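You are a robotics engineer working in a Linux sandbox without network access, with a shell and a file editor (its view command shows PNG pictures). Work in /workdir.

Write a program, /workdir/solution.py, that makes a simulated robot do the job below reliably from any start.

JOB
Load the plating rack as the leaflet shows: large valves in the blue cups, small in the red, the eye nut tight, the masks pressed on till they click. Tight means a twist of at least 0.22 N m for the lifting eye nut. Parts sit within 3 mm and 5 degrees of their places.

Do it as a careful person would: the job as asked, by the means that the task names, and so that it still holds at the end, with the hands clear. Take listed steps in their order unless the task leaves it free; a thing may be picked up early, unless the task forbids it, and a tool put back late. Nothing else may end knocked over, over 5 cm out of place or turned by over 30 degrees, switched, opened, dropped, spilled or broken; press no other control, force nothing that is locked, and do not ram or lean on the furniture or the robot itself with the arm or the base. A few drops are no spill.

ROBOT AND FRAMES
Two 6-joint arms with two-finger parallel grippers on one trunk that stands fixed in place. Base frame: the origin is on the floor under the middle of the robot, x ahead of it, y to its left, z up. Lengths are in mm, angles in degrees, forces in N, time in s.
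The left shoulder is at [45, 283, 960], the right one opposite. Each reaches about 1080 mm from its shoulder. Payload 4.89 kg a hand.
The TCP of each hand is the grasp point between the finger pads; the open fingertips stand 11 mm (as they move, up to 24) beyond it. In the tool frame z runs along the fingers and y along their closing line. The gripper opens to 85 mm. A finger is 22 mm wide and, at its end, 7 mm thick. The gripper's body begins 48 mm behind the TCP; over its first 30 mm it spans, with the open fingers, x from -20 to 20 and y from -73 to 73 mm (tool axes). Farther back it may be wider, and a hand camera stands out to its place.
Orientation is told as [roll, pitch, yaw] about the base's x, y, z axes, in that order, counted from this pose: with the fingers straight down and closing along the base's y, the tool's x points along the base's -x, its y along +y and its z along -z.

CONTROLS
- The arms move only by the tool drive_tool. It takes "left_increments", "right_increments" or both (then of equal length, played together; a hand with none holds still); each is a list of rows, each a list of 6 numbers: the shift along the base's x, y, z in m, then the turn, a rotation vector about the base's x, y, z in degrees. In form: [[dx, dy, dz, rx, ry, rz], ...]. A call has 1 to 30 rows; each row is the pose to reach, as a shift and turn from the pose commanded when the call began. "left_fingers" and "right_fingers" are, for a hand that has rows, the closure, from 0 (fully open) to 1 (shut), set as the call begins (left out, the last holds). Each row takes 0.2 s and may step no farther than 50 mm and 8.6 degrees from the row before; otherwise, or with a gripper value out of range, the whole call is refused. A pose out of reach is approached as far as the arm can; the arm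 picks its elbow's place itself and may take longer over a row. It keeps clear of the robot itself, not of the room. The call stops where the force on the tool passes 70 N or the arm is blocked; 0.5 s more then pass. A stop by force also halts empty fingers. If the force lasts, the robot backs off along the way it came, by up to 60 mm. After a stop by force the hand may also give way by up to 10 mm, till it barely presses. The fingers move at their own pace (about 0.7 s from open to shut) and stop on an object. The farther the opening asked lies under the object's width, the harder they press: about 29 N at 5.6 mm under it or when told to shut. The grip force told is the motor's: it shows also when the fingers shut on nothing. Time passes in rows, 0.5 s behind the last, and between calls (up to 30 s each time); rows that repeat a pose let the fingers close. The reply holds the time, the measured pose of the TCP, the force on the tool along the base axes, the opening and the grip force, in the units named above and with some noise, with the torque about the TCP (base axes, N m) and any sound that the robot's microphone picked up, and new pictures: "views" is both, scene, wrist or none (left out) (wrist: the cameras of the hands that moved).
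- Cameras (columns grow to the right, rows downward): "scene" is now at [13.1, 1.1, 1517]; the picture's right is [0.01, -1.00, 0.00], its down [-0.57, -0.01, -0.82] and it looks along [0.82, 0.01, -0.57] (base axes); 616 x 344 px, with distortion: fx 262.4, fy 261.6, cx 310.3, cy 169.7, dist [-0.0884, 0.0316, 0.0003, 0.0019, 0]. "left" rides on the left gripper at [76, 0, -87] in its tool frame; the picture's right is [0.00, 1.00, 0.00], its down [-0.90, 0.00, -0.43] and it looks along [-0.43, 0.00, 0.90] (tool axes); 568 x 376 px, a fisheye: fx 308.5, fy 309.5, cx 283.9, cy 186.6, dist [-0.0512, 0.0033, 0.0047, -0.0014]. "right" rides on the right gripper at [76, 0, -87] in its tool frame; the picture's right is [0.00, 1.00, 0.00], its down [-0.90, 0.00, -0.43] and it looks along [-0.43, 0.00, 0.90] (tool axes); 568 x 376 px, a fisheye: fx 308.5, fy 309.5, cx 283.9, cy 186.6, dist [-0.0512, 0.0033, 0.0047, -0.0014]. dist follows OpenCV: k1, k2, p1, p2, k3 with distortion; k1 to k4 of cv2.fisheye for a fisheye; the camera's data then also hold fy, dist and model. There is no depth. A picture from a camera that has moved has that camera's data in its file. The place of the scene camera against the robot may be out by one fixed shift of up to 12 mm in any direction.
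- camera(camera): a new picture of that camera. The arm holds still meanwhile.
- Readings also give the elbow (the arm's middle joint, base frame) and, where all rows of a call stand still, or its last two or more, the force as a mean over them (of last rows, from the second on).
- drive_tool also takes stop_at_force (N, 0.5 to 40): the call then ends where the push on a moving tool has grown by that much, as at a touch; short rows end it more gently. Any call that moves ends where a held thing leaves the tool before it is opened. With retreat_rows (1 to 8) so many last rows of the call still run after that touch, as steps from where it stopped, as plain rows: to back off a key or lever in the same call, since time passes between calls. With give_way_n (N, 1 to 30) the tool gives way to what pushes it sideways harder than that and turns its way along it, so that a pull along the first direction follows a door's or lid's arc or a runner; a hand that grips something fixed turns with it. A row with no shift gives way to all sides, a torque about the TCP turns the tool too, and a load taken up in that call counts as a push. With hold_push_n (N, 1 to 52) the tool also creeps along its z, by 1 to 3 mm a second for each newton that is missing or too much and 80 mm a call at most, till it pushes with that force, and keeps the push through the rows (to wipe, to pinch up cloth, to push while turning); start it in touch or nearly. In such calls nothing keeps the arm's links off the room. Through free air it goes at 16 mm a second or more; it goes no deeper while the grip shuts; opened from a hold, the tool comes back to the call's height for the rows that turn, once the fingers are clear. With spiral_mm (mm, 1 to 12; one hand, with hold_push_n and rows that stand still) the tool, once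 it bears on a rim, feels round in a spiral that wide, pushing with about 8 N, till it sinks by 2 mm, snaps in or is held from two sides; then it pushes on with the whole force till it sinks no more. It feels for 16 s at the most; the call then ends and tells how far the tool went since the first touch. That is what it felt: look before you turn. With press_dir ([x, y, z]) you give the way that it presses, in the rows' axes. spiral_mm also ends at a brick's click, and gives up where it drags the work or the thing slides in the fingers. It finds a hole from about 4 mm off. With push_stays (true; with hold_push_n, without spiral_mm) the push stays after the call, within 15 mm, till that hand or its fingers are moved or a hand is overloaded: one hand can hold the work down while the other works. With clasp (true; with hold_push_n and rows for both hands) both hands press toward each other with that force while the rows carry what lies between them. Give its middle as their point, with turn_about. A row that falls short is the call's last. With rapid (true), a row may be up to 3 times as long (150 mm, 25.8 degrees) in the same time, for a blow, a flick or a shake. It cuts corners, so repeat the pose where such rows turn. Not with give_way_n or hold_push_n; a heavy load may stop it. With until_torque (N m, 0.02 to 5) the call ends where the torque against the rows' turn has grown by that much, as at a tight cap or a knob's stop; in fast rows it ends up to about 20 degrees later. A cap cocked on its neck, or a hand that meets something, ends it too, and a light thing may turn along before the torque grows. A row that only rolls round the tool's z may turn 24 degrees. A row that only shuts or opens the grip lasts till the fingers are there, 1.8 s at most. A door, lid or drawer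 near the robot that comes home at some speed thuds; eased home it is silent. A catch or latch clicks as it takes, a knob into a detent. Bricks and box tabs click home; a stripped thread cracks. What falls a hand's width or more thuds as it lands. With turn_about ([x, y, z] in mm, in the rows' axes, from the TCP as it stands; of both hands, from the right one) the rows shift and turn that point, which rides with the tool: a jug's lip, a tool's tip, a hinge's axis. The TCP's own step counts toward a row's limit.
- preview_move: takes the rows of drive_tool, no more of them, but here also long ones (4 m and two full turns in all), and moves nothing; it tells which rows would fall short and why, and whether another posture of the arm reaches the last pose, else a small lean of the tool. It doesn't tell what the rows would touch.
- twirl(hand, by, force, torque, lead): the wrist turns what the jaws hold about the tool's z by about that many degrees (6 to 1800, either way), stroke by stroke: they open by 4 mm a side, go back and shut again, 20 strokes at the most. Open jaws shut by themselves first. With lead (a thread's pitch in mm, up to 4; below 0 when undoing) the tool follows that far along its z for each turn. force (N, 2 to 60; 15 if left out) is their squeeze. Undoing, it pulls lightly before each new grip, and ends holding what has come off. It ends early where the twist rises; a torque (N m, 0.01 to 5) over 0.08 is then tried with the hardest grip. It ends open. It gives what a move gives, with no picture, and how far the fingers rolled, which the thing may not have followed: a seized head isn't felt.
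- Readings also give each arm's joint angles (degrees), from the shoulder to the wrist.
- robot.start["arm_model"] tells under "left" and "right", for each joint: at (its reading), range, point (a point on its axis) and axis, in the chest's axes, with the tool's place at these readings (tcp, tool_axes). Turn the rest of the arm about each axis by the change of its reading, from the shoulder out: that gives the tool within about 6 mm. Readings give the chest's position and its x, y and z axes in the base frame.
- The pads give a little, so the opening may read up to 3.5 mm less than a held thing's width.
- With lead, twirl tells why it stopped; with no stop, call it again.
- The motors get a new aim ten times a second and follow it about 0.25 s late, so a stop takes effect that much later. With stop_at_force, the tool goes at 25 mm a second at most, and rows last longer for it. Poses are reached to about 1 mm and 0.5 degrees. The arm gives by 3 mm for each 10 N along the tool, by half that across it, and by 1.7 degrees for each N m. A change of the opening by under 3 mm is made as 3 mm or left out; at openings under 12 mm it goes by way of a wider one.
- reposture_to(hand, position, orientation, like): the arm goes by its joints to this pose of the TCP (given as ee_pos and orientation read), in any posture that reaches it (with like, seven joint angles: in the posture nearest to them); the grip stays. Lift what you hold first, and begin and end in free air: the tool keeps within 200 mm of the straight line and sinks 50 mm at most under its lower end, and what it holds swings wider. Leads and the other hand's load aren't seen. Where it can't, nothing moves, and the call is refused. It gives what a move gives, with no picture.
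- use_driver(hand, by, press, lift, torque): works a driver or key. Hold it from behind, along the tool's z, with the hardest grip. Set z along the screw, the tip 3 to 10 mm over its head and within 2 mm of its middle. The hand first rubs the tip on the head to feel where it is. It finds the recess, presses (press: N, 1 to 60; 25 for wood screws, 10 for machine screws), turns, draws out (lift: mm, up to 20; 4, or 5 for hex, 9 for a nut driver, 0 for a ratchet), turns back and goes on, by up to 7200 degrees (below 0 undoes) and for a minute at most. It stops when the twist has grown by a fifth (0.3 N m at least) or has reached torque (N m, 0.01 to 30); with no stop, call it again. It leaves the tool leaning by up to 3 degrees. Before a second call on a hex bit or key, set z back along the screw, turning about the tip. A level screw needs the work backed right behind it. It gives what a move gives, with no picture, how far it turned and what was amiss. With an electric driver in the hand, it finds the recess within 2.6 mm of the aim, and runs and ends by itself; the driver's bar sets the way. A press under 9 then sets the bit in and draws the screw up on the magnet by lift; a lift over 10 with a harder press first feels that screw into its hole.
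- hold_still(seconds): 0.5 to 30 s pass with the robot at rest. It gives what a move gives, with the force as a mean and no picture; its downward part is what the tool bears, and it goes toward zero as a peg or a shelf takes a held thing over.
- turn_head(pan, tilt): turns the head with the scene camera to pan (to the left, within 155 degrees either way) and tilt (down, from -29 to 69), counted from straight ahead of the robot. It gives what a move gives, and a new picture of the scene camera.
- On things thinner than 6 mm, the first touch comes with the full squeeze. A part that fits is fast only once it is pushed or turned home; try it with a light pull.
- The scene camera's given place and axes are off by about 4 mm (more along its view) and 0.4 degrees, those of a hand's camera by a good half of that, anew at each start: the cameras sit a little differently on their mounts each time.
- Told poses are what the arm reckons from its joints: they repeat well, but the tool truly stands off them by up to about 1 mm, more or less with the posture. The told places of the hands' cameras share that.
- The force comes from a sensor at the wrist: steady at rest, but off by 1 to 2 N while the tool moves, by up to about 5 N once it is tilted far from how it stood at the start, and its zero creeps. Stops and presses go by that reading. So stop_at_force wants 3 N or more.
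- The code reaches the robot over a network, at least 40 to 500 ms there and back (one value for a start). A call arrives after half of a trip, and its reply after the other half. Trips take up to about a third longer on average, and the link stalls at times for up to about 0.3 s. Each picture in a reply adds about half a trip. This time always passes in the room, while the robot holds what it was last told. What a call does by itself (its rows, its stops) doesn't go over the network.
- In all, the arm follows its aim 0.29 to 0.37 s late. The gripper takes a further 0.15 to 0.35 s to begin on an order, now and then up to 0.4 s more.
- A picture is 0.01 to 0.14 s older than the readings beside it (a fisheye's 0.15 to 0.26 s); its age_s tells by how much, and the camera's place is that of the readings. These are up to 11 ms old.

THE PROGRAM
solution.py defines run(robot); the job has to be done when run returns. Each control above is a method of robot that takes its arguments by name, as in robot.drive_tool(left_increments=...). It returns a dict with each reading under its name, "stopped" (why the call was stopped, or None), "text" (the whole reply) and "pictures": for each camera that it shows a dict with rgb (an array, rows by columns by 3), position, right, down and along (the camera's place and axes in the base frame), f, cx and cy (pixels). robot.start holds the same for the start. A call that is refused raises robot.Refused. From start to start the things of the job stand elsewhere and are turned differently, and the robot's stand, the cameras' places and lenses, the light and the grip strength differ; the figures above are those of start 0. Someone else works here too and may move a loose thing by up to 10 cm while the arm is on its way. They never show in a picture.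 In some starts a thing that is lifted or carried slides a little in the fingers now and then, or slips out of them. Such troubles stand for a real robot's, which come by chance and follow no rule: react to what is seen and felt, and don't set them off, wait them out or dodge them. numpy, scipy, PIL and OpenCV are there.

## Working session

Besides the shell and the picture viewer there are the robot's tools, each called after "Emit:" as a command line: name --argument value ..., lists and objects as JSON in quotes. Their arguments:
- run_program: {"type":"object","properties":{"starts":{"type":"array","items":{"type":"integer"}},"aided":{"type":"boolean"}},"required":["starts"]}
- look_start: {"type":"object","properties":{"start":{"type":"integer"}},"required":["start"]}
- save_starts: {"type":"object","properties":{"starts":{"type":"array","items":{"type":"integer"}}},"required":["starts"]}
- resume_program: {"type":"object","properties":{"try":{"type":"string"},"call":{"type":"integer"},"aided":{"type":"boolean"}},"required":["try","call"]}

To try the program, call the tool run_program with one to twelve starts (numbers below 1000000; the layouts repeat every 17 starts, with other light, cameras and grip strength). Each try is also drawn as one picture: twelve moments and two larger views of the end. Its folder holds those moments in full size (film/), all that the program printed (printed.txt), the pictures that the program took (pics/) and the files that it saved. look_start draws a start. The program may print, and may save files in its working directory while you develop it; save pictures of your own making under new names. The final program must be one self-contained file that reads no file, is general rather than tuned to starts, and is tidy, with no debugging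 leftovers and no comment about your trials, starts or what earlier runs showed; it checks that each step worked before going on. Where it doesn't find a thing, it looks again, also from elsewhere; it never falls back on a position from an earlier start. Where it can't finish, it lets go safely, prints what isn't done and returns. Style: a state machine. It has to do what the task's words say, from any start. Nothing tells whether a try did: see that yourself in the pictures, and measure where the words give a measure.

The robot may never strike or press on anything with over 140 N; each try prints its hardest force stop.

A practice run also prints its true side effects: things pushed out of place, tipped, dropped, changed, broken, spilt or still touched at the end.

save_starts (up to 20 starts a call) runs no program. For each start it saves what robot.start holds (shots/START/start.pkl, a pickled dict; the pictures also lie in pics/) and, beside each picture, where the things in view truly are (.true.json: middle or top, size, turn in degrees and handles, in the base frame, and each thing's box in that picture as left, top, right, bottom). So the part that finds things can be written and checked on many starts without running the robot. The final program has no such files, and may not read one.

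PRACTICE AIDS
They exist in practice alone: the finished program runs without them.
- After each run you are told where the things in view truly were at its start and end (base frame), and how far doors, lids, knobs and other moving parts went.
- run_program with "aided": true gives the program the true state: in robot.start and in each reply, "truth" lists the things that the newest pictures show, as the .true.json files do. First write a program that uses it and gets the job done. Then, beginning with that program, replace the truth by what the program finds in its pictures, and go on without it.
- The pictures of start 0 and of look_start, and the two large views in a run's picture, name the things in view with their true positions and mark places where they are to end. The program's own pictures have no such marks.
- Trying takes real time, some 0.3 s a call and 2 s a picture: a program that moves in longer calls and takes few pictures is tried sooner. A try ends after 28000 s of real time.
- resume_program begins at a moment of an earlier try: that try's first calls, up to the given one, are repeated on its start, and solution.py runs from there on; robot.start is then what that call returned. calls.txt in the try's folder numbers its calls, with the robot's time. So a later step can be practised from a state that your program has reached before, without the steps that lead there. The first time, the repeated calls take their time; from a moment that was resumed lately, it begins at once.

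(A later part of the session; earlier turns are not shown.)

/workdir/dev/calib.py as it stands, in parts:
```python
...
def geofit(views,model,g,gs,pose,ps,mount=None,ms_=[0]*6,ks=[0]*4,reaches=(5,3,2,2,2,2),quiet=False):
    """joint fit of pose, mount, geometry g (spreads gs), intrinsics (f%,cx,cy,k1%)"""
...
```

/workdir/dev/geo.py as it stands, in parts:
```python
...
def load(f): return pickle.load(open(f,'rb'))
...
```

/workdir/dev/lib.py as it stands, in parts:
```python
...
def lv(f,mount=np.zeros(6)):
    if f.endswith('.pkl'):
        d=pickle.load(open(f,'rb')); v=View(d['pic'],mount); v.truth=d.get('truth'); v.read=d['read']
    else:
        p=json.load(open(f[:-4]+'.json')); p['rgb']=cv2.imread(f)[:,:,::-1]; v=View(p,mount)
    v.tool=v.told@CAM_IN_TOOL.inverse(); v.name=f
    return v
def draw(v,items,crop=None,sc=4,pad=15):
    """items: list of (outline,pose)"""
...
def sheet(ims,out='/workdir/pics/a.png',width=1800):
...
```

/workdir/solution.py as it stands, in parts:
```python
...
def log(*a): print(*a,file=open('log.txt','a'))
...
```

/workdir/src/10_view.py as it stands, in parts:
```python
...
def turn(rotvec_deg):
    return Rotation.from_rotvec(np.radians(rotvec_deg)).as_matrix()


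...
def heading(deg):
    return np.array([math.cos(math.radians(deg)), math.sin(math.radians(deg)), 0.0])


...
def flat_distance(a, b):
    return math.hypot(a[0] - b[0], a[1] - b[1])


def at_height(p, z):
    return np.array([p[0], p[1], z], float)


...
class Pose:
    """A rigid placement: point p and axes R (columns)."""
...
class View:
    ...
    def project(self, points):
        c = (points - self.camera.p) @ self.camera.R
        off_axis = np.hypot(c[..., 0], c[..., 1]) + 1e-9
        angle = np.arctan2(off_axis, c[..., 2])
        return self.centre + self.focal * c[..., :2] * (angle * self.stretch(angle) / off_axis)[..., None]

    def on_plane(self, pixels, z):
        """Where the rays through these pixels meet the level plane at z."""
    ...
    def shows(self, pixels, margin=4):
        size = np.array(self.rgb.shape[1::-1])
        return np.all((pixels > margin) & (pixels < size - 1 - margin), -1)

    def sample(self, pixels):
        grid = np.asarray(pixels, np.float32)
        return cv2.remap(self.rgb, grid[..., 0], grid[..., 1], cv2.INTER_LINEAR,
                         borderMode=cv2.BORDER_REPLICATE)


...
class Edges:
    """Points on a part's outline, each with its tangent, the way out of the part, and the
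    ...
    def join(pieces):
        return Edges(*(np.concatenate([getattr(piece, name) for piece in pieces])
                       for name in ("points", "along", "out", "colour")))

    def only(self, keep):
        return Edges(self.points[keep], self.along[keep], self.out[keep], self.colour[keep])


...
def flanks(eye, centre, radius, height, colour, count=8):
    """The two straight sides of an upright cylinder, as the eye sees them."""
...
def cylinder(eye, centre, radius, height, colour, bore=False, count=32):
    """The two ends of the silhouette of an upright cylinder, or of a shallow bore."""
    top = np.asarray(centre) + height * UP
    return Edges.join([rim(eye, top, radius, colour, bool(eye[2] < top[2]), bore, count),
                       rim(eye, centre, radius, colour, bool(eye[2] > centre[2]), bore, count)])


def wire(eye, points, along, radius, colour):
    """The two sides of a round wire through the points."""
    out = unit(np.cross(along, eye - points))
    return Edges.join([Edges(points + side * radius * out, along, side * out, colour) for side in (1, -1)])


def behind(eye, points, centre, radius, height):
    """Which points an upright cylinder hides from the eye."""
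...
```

View /workdir/pics/a.png

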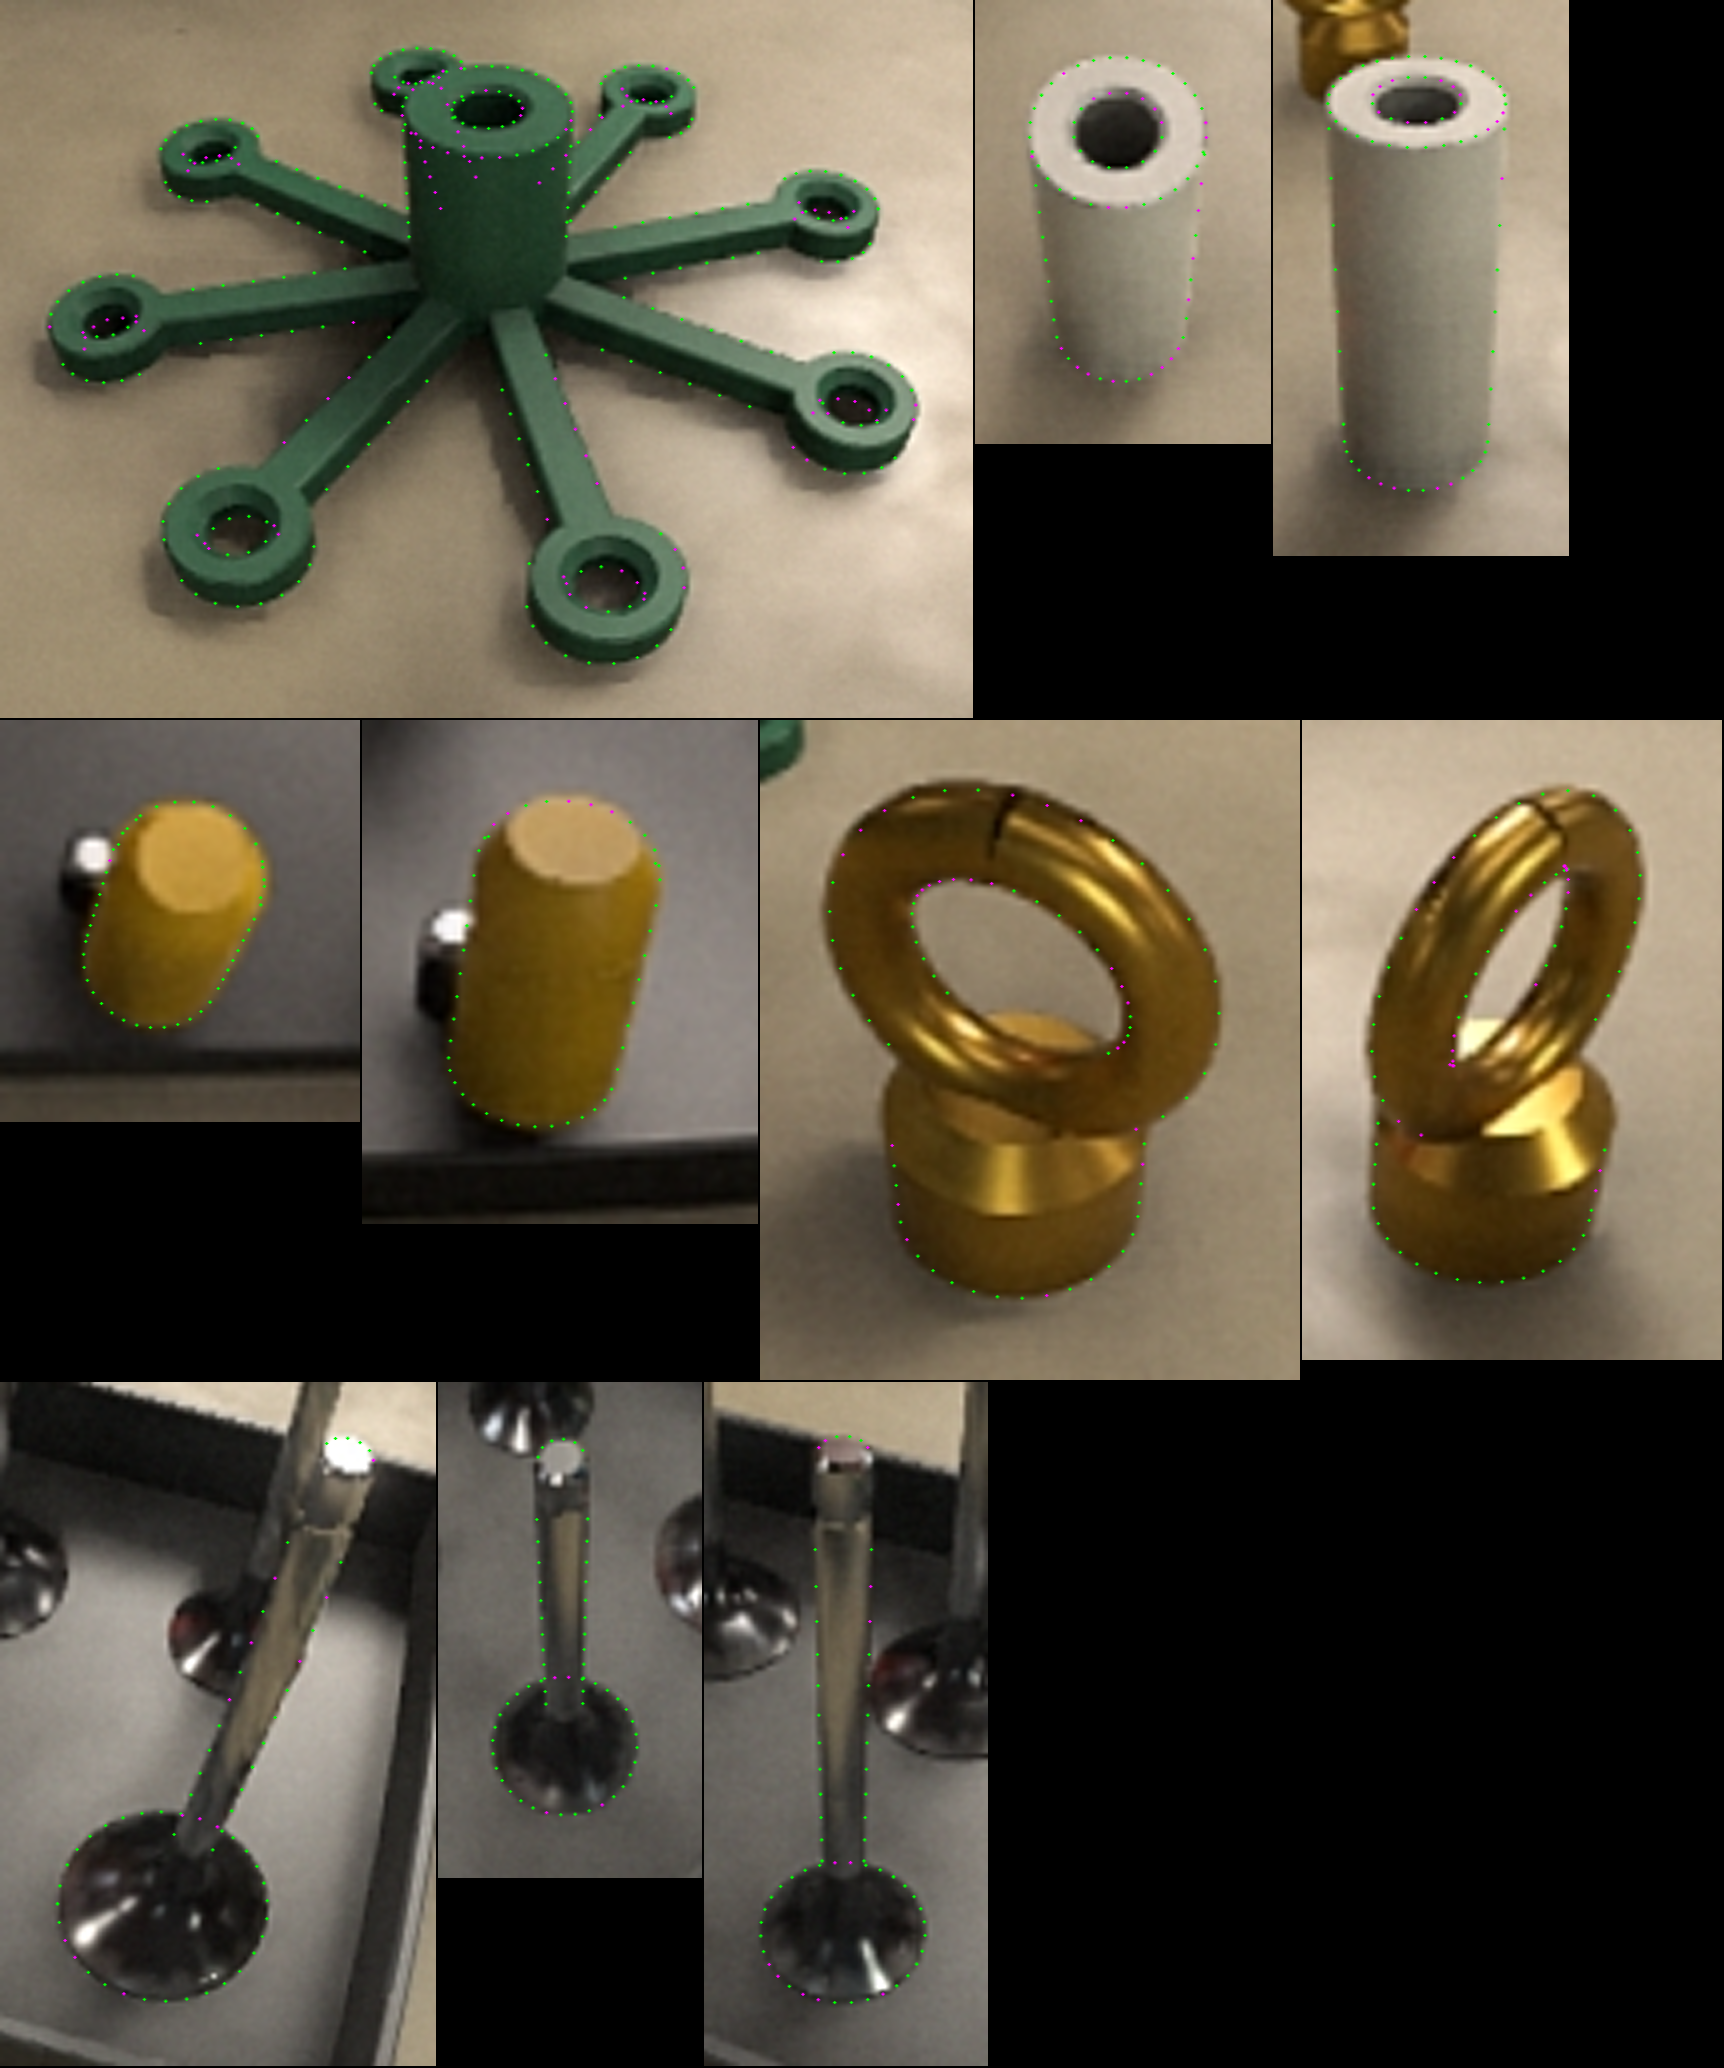

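```bash
cd /workdir
cat > src/20_parts.py <<'E'
# ---------------------------------------------------------------- the parts (mm, origin under the middle)

ORIGIN = np.zeros(3)
CUP_CIRCLE = 60.0
FOOT_RADIUS, FOOT_TOP, CUP_DEPTH, POST_TOP = 85.0, 12.0, 6.0, 117.0
SLEEVE_LENGTH, VALVE_LENGTH, HUB_LENGTH, MASK_LENGTH = 58.0, 104.0, 34.0, 23.0
STEM_RADIUS = 3.3
SPIDER_SEAT = FOOT_TOP + SLEEVE_LENGTH
NUT_SEAT = SPIDER_SEAT + HUB_LENGTH
STEM_TOP = FOOT_TOP + VALVE_LENGTH


def cup_centre(cup):
    """Cups are numbered round the foot; the even ones are blue."""
    return CUP_CIRCLE * heading(45 * cup) + FOOT_TOP * UP


def foot_outline(eye, filled=()):
    pieces = [rim(eye, FOOT_TOP * UP, FOOT_RADIUS, GREEN, False, count=96)]
    for cup in range(8):
        colour, outer = (BLUE, 22.0) if cup % 2 == 0 else (RED, 18.0)
        pieces.append(cylinder(eye, cup_centre(cup), outer, CUP_DEPTH, colour))
        if cup not in filled:
            pieces.append(cylinder(eye, cup_centre(cup), outer - 3.25, CUP_DEPTH, colour, bore=True))
    edges = Edges.join(pieces)
    return edges.only(~behind(eye, edges.points, ORIGIN, 7, POST_TOP))


def post_outline(eye):
    return flanks(eye, 20 * UP, 4.85, 80, None, 20)


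def sleeve_outline(eye):
    top = SLEEVE_LENGTH * UP
    return Edges.join([rim(eye, top, 10.8, None), rim(eye, top, 5.5, BRIGHT, False, True, 24),
                       flanks(eye, ORIGIN, 10.8, SLEEVE_LENGTH, None), rim(eye, ORIGIN, 10.8, None, True)])


def valve_outline(radius):
    def outline(eye):
        head = cylinder(eye, ORIGIN, radius, 1.3, None, count=48)
        return Edges.join([head.only(~behind(eye, head.points, ORIGIN, STEM_RADIUS + 1, VALVE_LENGTH)),
                           flanks(eye, 24 * UP, STEM_RADIUS, 70, None, 12)])
    return outline


def spider_outline(eye):
    pieces = []
    for arm in range(8):
        way = heading(45 * arm)
        ring = cylinder(eye, CUP_CIRCLE * way, 9.3, 5.5, None, count=20)
        pieces.append(ring.only(ring.out @ way > -0.7))
        for out in (heading(45 * arm + 90), heading(45 * arm - 90)):
            points = np.linspace(24, 46, 4)[:, None] * way + 3.2 * out
            points = points + 5.3 * UP * ((eye - points) @ out < 0)[:, None]
            pieces.append(Edges(points, np.tile(way, (4, 1)), np.tile(out, (4, 1)), None))
    star = Edges.join(pieces)
    return Edges.join([star.only(~behind(eye, star.points, ORIGIN, 13, HUB_LENGTH)),
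                       rim(eye, HUB_LENGTH * UP, 12, None, count=24), flanks(eye, 12 * UP, 12, 20, None, 4)])


def nut_outline(eye):
    """The eye's ring stands in the y-z plane."""
    angles = np.radians(np.arange(-30, 211, 12))
    radial = np.stack([0 * angles, np.cos(angles), np.sin(angles)], 1)
    ring = wire(eye, 31 * UP + 13.8 * radial, np.cross([1, 0, 0], radial), 3.5, YELLOW)
    return Edges.join([ring, flanks(eye, ORIGIN, 11.3, 10, YELLOW, 4), rim(eye, ORIGIN, 11.3, YELLOW, True)])


def mask_outline(eye):
    return Edges.join([cylinder(eye, ORIGIN, 6.45, 20.7, YELLOW, count=24), flanks(eye, ORIGIN, 6.45, 20, YELLOW, 6)])


# ---------------------------------------------------------------- where parts may be in a picture

BENCH_AREA = np.array([[540.0, -640.0], [1200.0, 640.0]])
CELL = 1.5


def flatten(view, z):
    """The picture as a map of the level plane at z, and which of its cells are in sight."""
    x, y = np.meshgrid(*(np.arange(low, high, CELL) for low, high in BENCH_AREA.T), indexing="ij")
    pixels = view.project(np.stack([x, y, np.full_like(x, z)], -1))
    return view.sample(pixels), view.shows(pixels)


def channel(image, colour):
    return image @ np.array(colour, np.float32)


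def peaks(score, count, floor, apart=9):
    """The cells of a map's highest local maxima."""
    cells = np.argwhere((score >= cv2.dilate(score, np.ones((apart, apart), np.uint8))) & (score > floor))
    return [tuple(cell) for cell in cells[np.argsort(-score[tuple(cells.T)])[:count]]]


def cell_pose(cell, z, yaw=0.0):
    return Pose(at_height(BENCH_AREA[0] + CELL * np.array(cell), z), turn(yaw * UP))


def stencil(radius):
    steps = CELL * np.arange(-int(radius / CELL), int(radius / CELL) + 1)
    return np.stack(np.meshgrid(steps, steps, indexing="ij"), -1)


def correlate(image, pattern):
    pattern = cv2.GaussianBlur(pattern.astype(np.float32), (0, 0), 0.8)
    half = len(pattern) // 2
    padded = cv2.copyMakeBorder(image, half, half, half, half, cv2.BORDER_REPLICATE)
    return cv2.matchTemplate(padded, pattern, cv2.TM_CCOEFF_NORMED)


def turned_guesses(image, seen, pattern, yaws, z, floor):
    scores = np.array([correlate(image, pattern(yaw)) for yaw in yaws])
    return [cell_pose(cell, z, yaws[scores[(slice(None), *cell)].argmax()])
            for cell in peaks(scores.max(0) * seen, 3, floor, 31)]


def guess_foot(view, bench):
    def pattern(yaw):
        rings = np.zeros(stencil(84).shape)
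        for cup in range(8):
            distance = np.linalg.norm(stencil(84) - CUP_CIRCLE * heading(yaw + 45 * cup)[:2], axis=-1)
            rings[..., cup % 2] += np.abs(distance - (16.5 if cup % 2 else 20.5)) < 2.5
        return rings

    image, seen = flatten(view, bench + FOOT_TOP + CUP_DEPTH / 2)
    colours = np.clip(np.dstack([channel(image, BLUE), channel(image, RED)]), -10, 60)
    return turned_guesses(colours, seen, pattern, np.arange(0, 90, 7.5), bench, 0.15)


def guess_spider(view, bench):
    def pattern(yaw):
        grid, star = stencil(74), 0
        for arm in range(8):
            along, across = (grid @ heading(yaw + 45 * arm + side)[:2] for side in (0, 90))
            eye = np.abs(np.hypot(along - CUP_CIRCLE, across) - 7) < 2.8
            star = star | eye | ((along > 0) & (along < 53) & (np.abs(across) < 3.7))
        return star

    image, seen = flatten(view, bench + 4)
    return turned_guesses(channel(image, GREEN), seen, pattern, np.arange(0, 45, 5.0), bench, 0.25)


def guess_sleeve(view, bench):
    distance = np.linalg.norm(stencil(12), axis=-1)
    pattern = np.where(distance < 5, 0.0, np.where(distance < 11, 1.0, 0.7))
    image, seen = flatten(view, bench + SLEEVE_LENGTH)
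    grey = channel(image, BRIGHT)
    contrast = cv2.blur(grey, (15, 15)) - cv2.blur(grey, (3, 3))
    return [cell_pose(cell, bench) for cell in peaks(correlate(grey, pattern) * seen * (contrast > 12), 10, 0.45)]


def guess_valves(radius):
    def guess(view, bench):
        image, seen = flatten(view, bench + 4)
        grey = np.log(channel(image, BRIGHT) + 15)
        slope = np.dstack([cv2.Sobel(grey, -1, 0, 1), cv2.Sobel(grey, -1, 1, 0)])
        score = np.zeros(grey.shape, np.float32)
        for angle in range(0, 360, 15):
            way, side = heading(angle)[:2], heading(angle + 90)[:2]
            edge = np.clip(np.abs(channel(slope, way)) - np.abs(channel(slope, side)), 0, 0.5) * seen
            score += np.roll(edge, -np.rint(radius / CELL * way).astype(int), (0, 1)) / 12
        return [cell_pose(cell, bench + 3) for cell in peaks(score, 14, 0.3, 15)]
    return guess


def yellow_pixels(view):
    red, green, blue = np.moveaxis(cv2.GaussianBlur(view.rgb, (0, 0), 0.7), -1, 0)
    return ((green - blue > 0.36 * (green + blue) + 6) & (red > green) & (green > 0.55 * red)).astype(np.uint8)


def guess_masks(view, bench):
    depth = cv2.distanceTransform(yellow_pixels(view), cv2.DIST_L2, 5)
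    middles = [view.on_plane(cell[::-1], bench + 6 + MASK_LENGTH / 2)
               for cell in peaks(cv2.GaussianBlur(depth, (0, 0), 2), 30, 1.5, 7)]
    return [Pose(at_height(middle, bench + 6)) for middle in middles]


def guess_nut(view, bench):
    closed = cv2.morphologyEx(yellow_pixels(view), cv2.MORPH_CLOSE, np.ones((5, 5), np.uint8))
    _, _, boxes, centres = cv2.connectedComponentsWithStats(closed)
    guesses = []
    for box, centre in zip(boxes[1:], centres[1:]):
        middle = view.on_plane(centre, bench + 23)
        area = box[cv2.CC_STAT_AREA] * (np.linalg.norm(middle - view.camera.p) / view.focal[0]) ** 2
        if 330 < area < 2500:
            guesses += [Pose(at_height(middle, bench), turn(yaw * UP)) for yaw in range(0, 180, 30)]
    return guesses


@dataclass(frozen=True)
class Kind:
    name: str
    outline: Callable
    guess: Callable
    height: float
    radius: float
    grip_height: float      # of the TCP over the part's underside
    grip_width: float
    period: float = 0.0     # the turn that leaves it alike; 0 if it is round
    rise: float = 0.0       # how far over the bench it may stand


FOOT = Kind("foot", foot_outline, guess_foot, POST_TOP, FOOT_RADIUS, 88, 10, period=90)
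SLEEVE = Kind("sleeve", sleeve_outline, guess_sleeve, SLEEVE_LENGTH, 11, 61, 22)
LARGE_VALVE = Kind("large valve", valve_outline(18), guess_valves(18), VALVE_LENGTH, 18, 101, 7, rise=12)
SMALL_VALVE = Kind("small valve", valve_outline(14), guess_valves(14), VALVE_LENGTH, 14, 101, 7, rise=12)
SPIDER = Kind("spider", spider_outline, guess_spider, HUB_LENGTH, 69.5, 35, 24, period=45)
NUT = Kind("eye nut", nut_outline, guess_nut, 48.5, 17.5, 43, 7, period=180)
MASK = Kind("mask", mask_outline, guess_masks, MASK_LENGTH, 6.5, 31, 13, rise=12)


def standing_spread(kind, views):
    """How freely a standing part is fitted: its height can be told only from two views."""
    return [9, 9, 5 if kind.rise and len(views) > 1 else 0, 0, 0, 20 if kind.period else 0]


def find(kind, views, bench, least=0.5):
    """The standing parts of a kind that the views agree on, the clearest first."""
    found = []
    for guess in [guess for view in views for guess in kind.guess(view, bench)]:
        on_bench = np.all((BENCH_AREA[0] < guess.p[:2]) & (guess.p[:2] < BENCH_AREA[1]))
        if on_bench and not any(score > 0.7 and flat_distance(pose.p, guess.p) < 6 for score, pose in found):
            pose, score = fit(views, kind.outline, guess, standing_spread(kind, views), (7, 4, 3, 2))
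            if score > least and -4 < pose.p[2] - bench < kind.rise + 4:
                found.append((score, pose))
    distinct = []
    for score, pose in sorted(found, key=lambda item: -item[0]):
        if all(flat_distance(pose.p, other.p) > 1.6 * kind.radius for other in distinct):
            pose.score = score
            distinct.append(pose)
    return distinct

E
cat > src/00_head.py <<'E'
import math
from dataclasses import dataclass
from typing import Callable

import cv2
import numpy as np
from scipy.ndimage import gaussian_filter1d
from scipy.spatial.transform import Rotation

E
cat > dev/t1.py <<'E'
exec(open('/workdir/dev/lib.py').read())
import time
def truth(s,name):
    o={}
    for c in ['scene','left','right']:
        for t in json.load(open(f'shots/{s%17}/pics/000_{c}.true.json'))['things']:
            if name in t['name']: o[tuple(t['centre'][:2])]=t
    return list(o)
for kind,names,tn in [(FOOT,'L1 L4','foot'),(SLEEVE,'R1 R2','sleeve'),(SPIDER,'R1 R2','spider'),(NUT,'R1 R2','zzz'),(MASK,'R1 R2','mask'),(LARGE_VALVE,'L1 L3','intake'),(SMALL_VALVE,'L1 L3','exhaust')]:
    print('==',kind.name)
    for s in [1,2,3,5,8,12]:
        views=[lv(f'runs/005_start{s}/{n}.pkl') for n in names.split()]
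        t=time.time(); F=find(kind,views,740,0.3); T=truth(s,tn)
        def d(p):
            e=min([flat_distance(p.p,q) for q in T]+[999]); return f'e{e:.0f}' if e<12 else f'({p.p[0]:.0f},{p.p[1]:.0f})'
        print(s,f'{time.time()-t:.1f}s',' '.join(f'{d(p)}:{p.score:.2f}'+(f'/z{p.p[2]:.0f}' if kind.rise else f'/y{p.yaw:.0f}') for p in F[:10]))
E
python3 dev/t1.py
```

```text
== foot
1 1.2s e4:0.59/y26
2 1.1s e1:0.70/y28
3 1.1s e3:0.38/y29
5 1.1s e1:0.44/y27
8 1.1s e3:0.45/y23
12 1.2s e2:0.54/y21
== sleeve
1 0.3s e3:0.63/y0 (974,-189):0.36/y0 (866,99):0.34/y0 (803,92):0.33/y0 (1098,-447):0.31/y0
2 0.3s e4:0.68/y0 (981,-196):0.35/y0 (782,128):0.34/y0 (1099,-452):0.31/y0
3 0.3s e2:0.61/y0 (1100,-451):0.35/y0 (964,-197):0.30/y0
5 0.3s e3:0.89/y0 (970,-188):0.40/y0 (1091,-449):0.36/y0
8 0.3s e1:0.66/y0 (970,-180):0.42/y0 (1098,-450):0.34/y0
12 0.3s e3:0.49/y0 (1009,-207):0.43/y0
== spider
1 0.4s e3:0.62/y33
2 0.3s e6:0.76/y31
3 0.3s e3:0.74/y20
5 0.3s e4:0.85/y32
8 0.4s e2:0.79/y24
12 0.4s e4:0.62/y26
== eye nut
1 0.0s 
2 0.1s (1003,-334):0.61/y178
3 0.1s (1010,-343):0.46/y177
5 0.0s (907,-360):0.70/y-38
8 0.1s (923,-356):0.55/y166
12 0.1s (983,-334):0.52/y-171
== mask
1 0.1s e6:0.96/z740 e5:0.91/z741 e6:0.91/z739 e5:0.86/z742 e8:0.85/z737 (882,-193):0.84/z738 (867,-238):0.82/z742 (890,-277):0.66/z741 (1002,-339):0.39/z752
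2 0.1s e6:0.81/z747 (868,-289):0.80/z744 e6:0.79/z744 e6:0.77/z743 e5:0.74/z746 (863,-207):0.73/z745 e6:0.70/z745 (872,-236):0.67/z742 (996,-332):0.49/z743
3 0.1s e4:0.92/z744 e4:0.91/z744 e5:0.91/z743 (876,-229):0.88/z743 e4:0.88/z743 (880,-197):0.84/z741 (881,-287):0.71/z741 e6:0.70/z741 (997,-339):0.42/z749
5 0.1s e4:0.91/z749 e4:0.89/z748 (860,-281):0.88/z748 e5:0.83/z751 (871,-193):0.82/z748 (861,-231):0.79/z748 e4:0.75/z750 e5:0.68/z748 (909,-356):0.33/z738 (895,-352):0.31/z744
8 0.1s e2:0.92/z745 e2:0.92/z745 e2:0.92/z745 (867,-188):0.91/z745 e2:0.90/z744 (876,-237):0.88/z744 e1:0.82/z745 (885,-277):0.79/z744 (919,-353):0.37/z741
12 0.1s (872,-288):0.84/z739 e5:0.80/z740 e6:0.77/z740 (891,-240):0.76/z737 e5:0.71/z744 (867,-185):0.70/z741 e6:0.69/z741 e5:0.65/z743 (973,-330):0.42/z747 (985,-327):0.33/z749
== large valve
1 0.4s e3:0.83/z744 e2:0.65/z746 e3:0.58/z745 (806,20):0.53/z752 (847,-61):0.52/z749 e3:0.52/z743 (888,54):0.50/z743 (1124,112):0.46/z751 (928,-27):0.45/z743 (893,-50):0.40/z753
2 0.4s e2:0.82/z738 e2:0.62/z743 e2:0.56/z742 e2:0.53/z743 (867,20):0.47/z741 (908,-58):0.47/z742 (1178,44):0.42/z747 (954,-58):0.36/z738 (971,41):0.35/z754
3 0.4s e1:0.53/z748 e2:0.50/z750 e1:0.50/z742 e2:0.46/z751 (925,44):0.45/z738 (967,-30):0.42/z745 (846,8):0.41/z748 (855,-135):0.40/z742 (887,-70):0.40/z749
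5 0.3s e2:0.82/z746 e2:0.62/z744 e2:0.61/z744 (869,7):0.49/z746 (950,44):0.46/z740 (908,-71):0.44/z747 (952,-196):0.43/z744 (991,-34):0.42/z743 (949,-68):0.38/z749 (855,-133):0.38/z743
8 0.4s e3:0.75/z747 e3:0.60/z746 e3:0.59/z748 (844,-22):0.52/z750 (846,16):0.51/z744 (965,-34):0.49/z742 (878,-62):0.44/z749 (930,50):0.43/z741 (926,-66):0.41/z743 (1136,-157):0.39/z752
12 0.4s e2:0.62/z743 e1:0.61/z741 e2:0.61/z745 (867,13):0.49/z743 (939,-63):0.47/z751 (953,42):0.47/z737 (983,-42):0.46/z740 (862,-24):0.46/z753 (897,-68):0.43/z747 (976,19):0.39/z751
== small valve
1 0.3s e3:0.72/z747 e3:0.72/z744 (1015,-357):0.65/z742 e3:0.61/z746 (807,24):0.53/z752 (846,-57):0.52/z748 (882,63):0.52/z754 (924,-18):0.46/z749 e3:0.45/z743 (939,-186):0.45/z737
2 0.3s e2:0.75/z740 e2:0.62/z743 (1002,-330):0.59/z739 (863,30):0.57/z750 (1187,51):0.50/z742 (855,-126):0.48/z740 e3:0.47/z742 (954,-220):0.43/z737 (902,-47):0.43/z751 (1009,-129):0.41/z741
3 0.3s e1:0.64/z747 e2:0.53/z749 e2:0.48/z749 (855,-132):0.38/z741 (1001,-241):0.38/z748 (1171,62):0.37/z741 (804,229):0.36/z738 (1003,-142):0.35/z743
5 0.3s e2:0.76/z745 e2:0.71/z737 (791,161):0.60/z738 (865,16):0.57/z754 (942,-214):0.45/z747 (1082,-404):0.44/z749 (938,-179):0.41/z739 (997,-129):0.41/z745 (853,-130):0.40/z743 (1011,-231):0.39/z751
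8 0.3s e4:0.66/z746 e3:0.64/z745 e3:0.64/z745 (842,27):0.56/z754 e5:0.53/z744 (920,61):0.53/z755 (878,-56):0.48/z750 (1013,-219):0.43/z747 (1015,-137):0.41/z746 (827,208):0.37/z737
12 0.4s e2:0.67/z743 e2:0.63/z743 e2:0.63/z742 e2:0.59/z741 (863,21):0.56/z750 (940,52):0.46/z754 (855,-133):0.45/z740 (895,-57):0.45/z754 (1060,-250):0.45/z745 (877,346):0.45/z750
```

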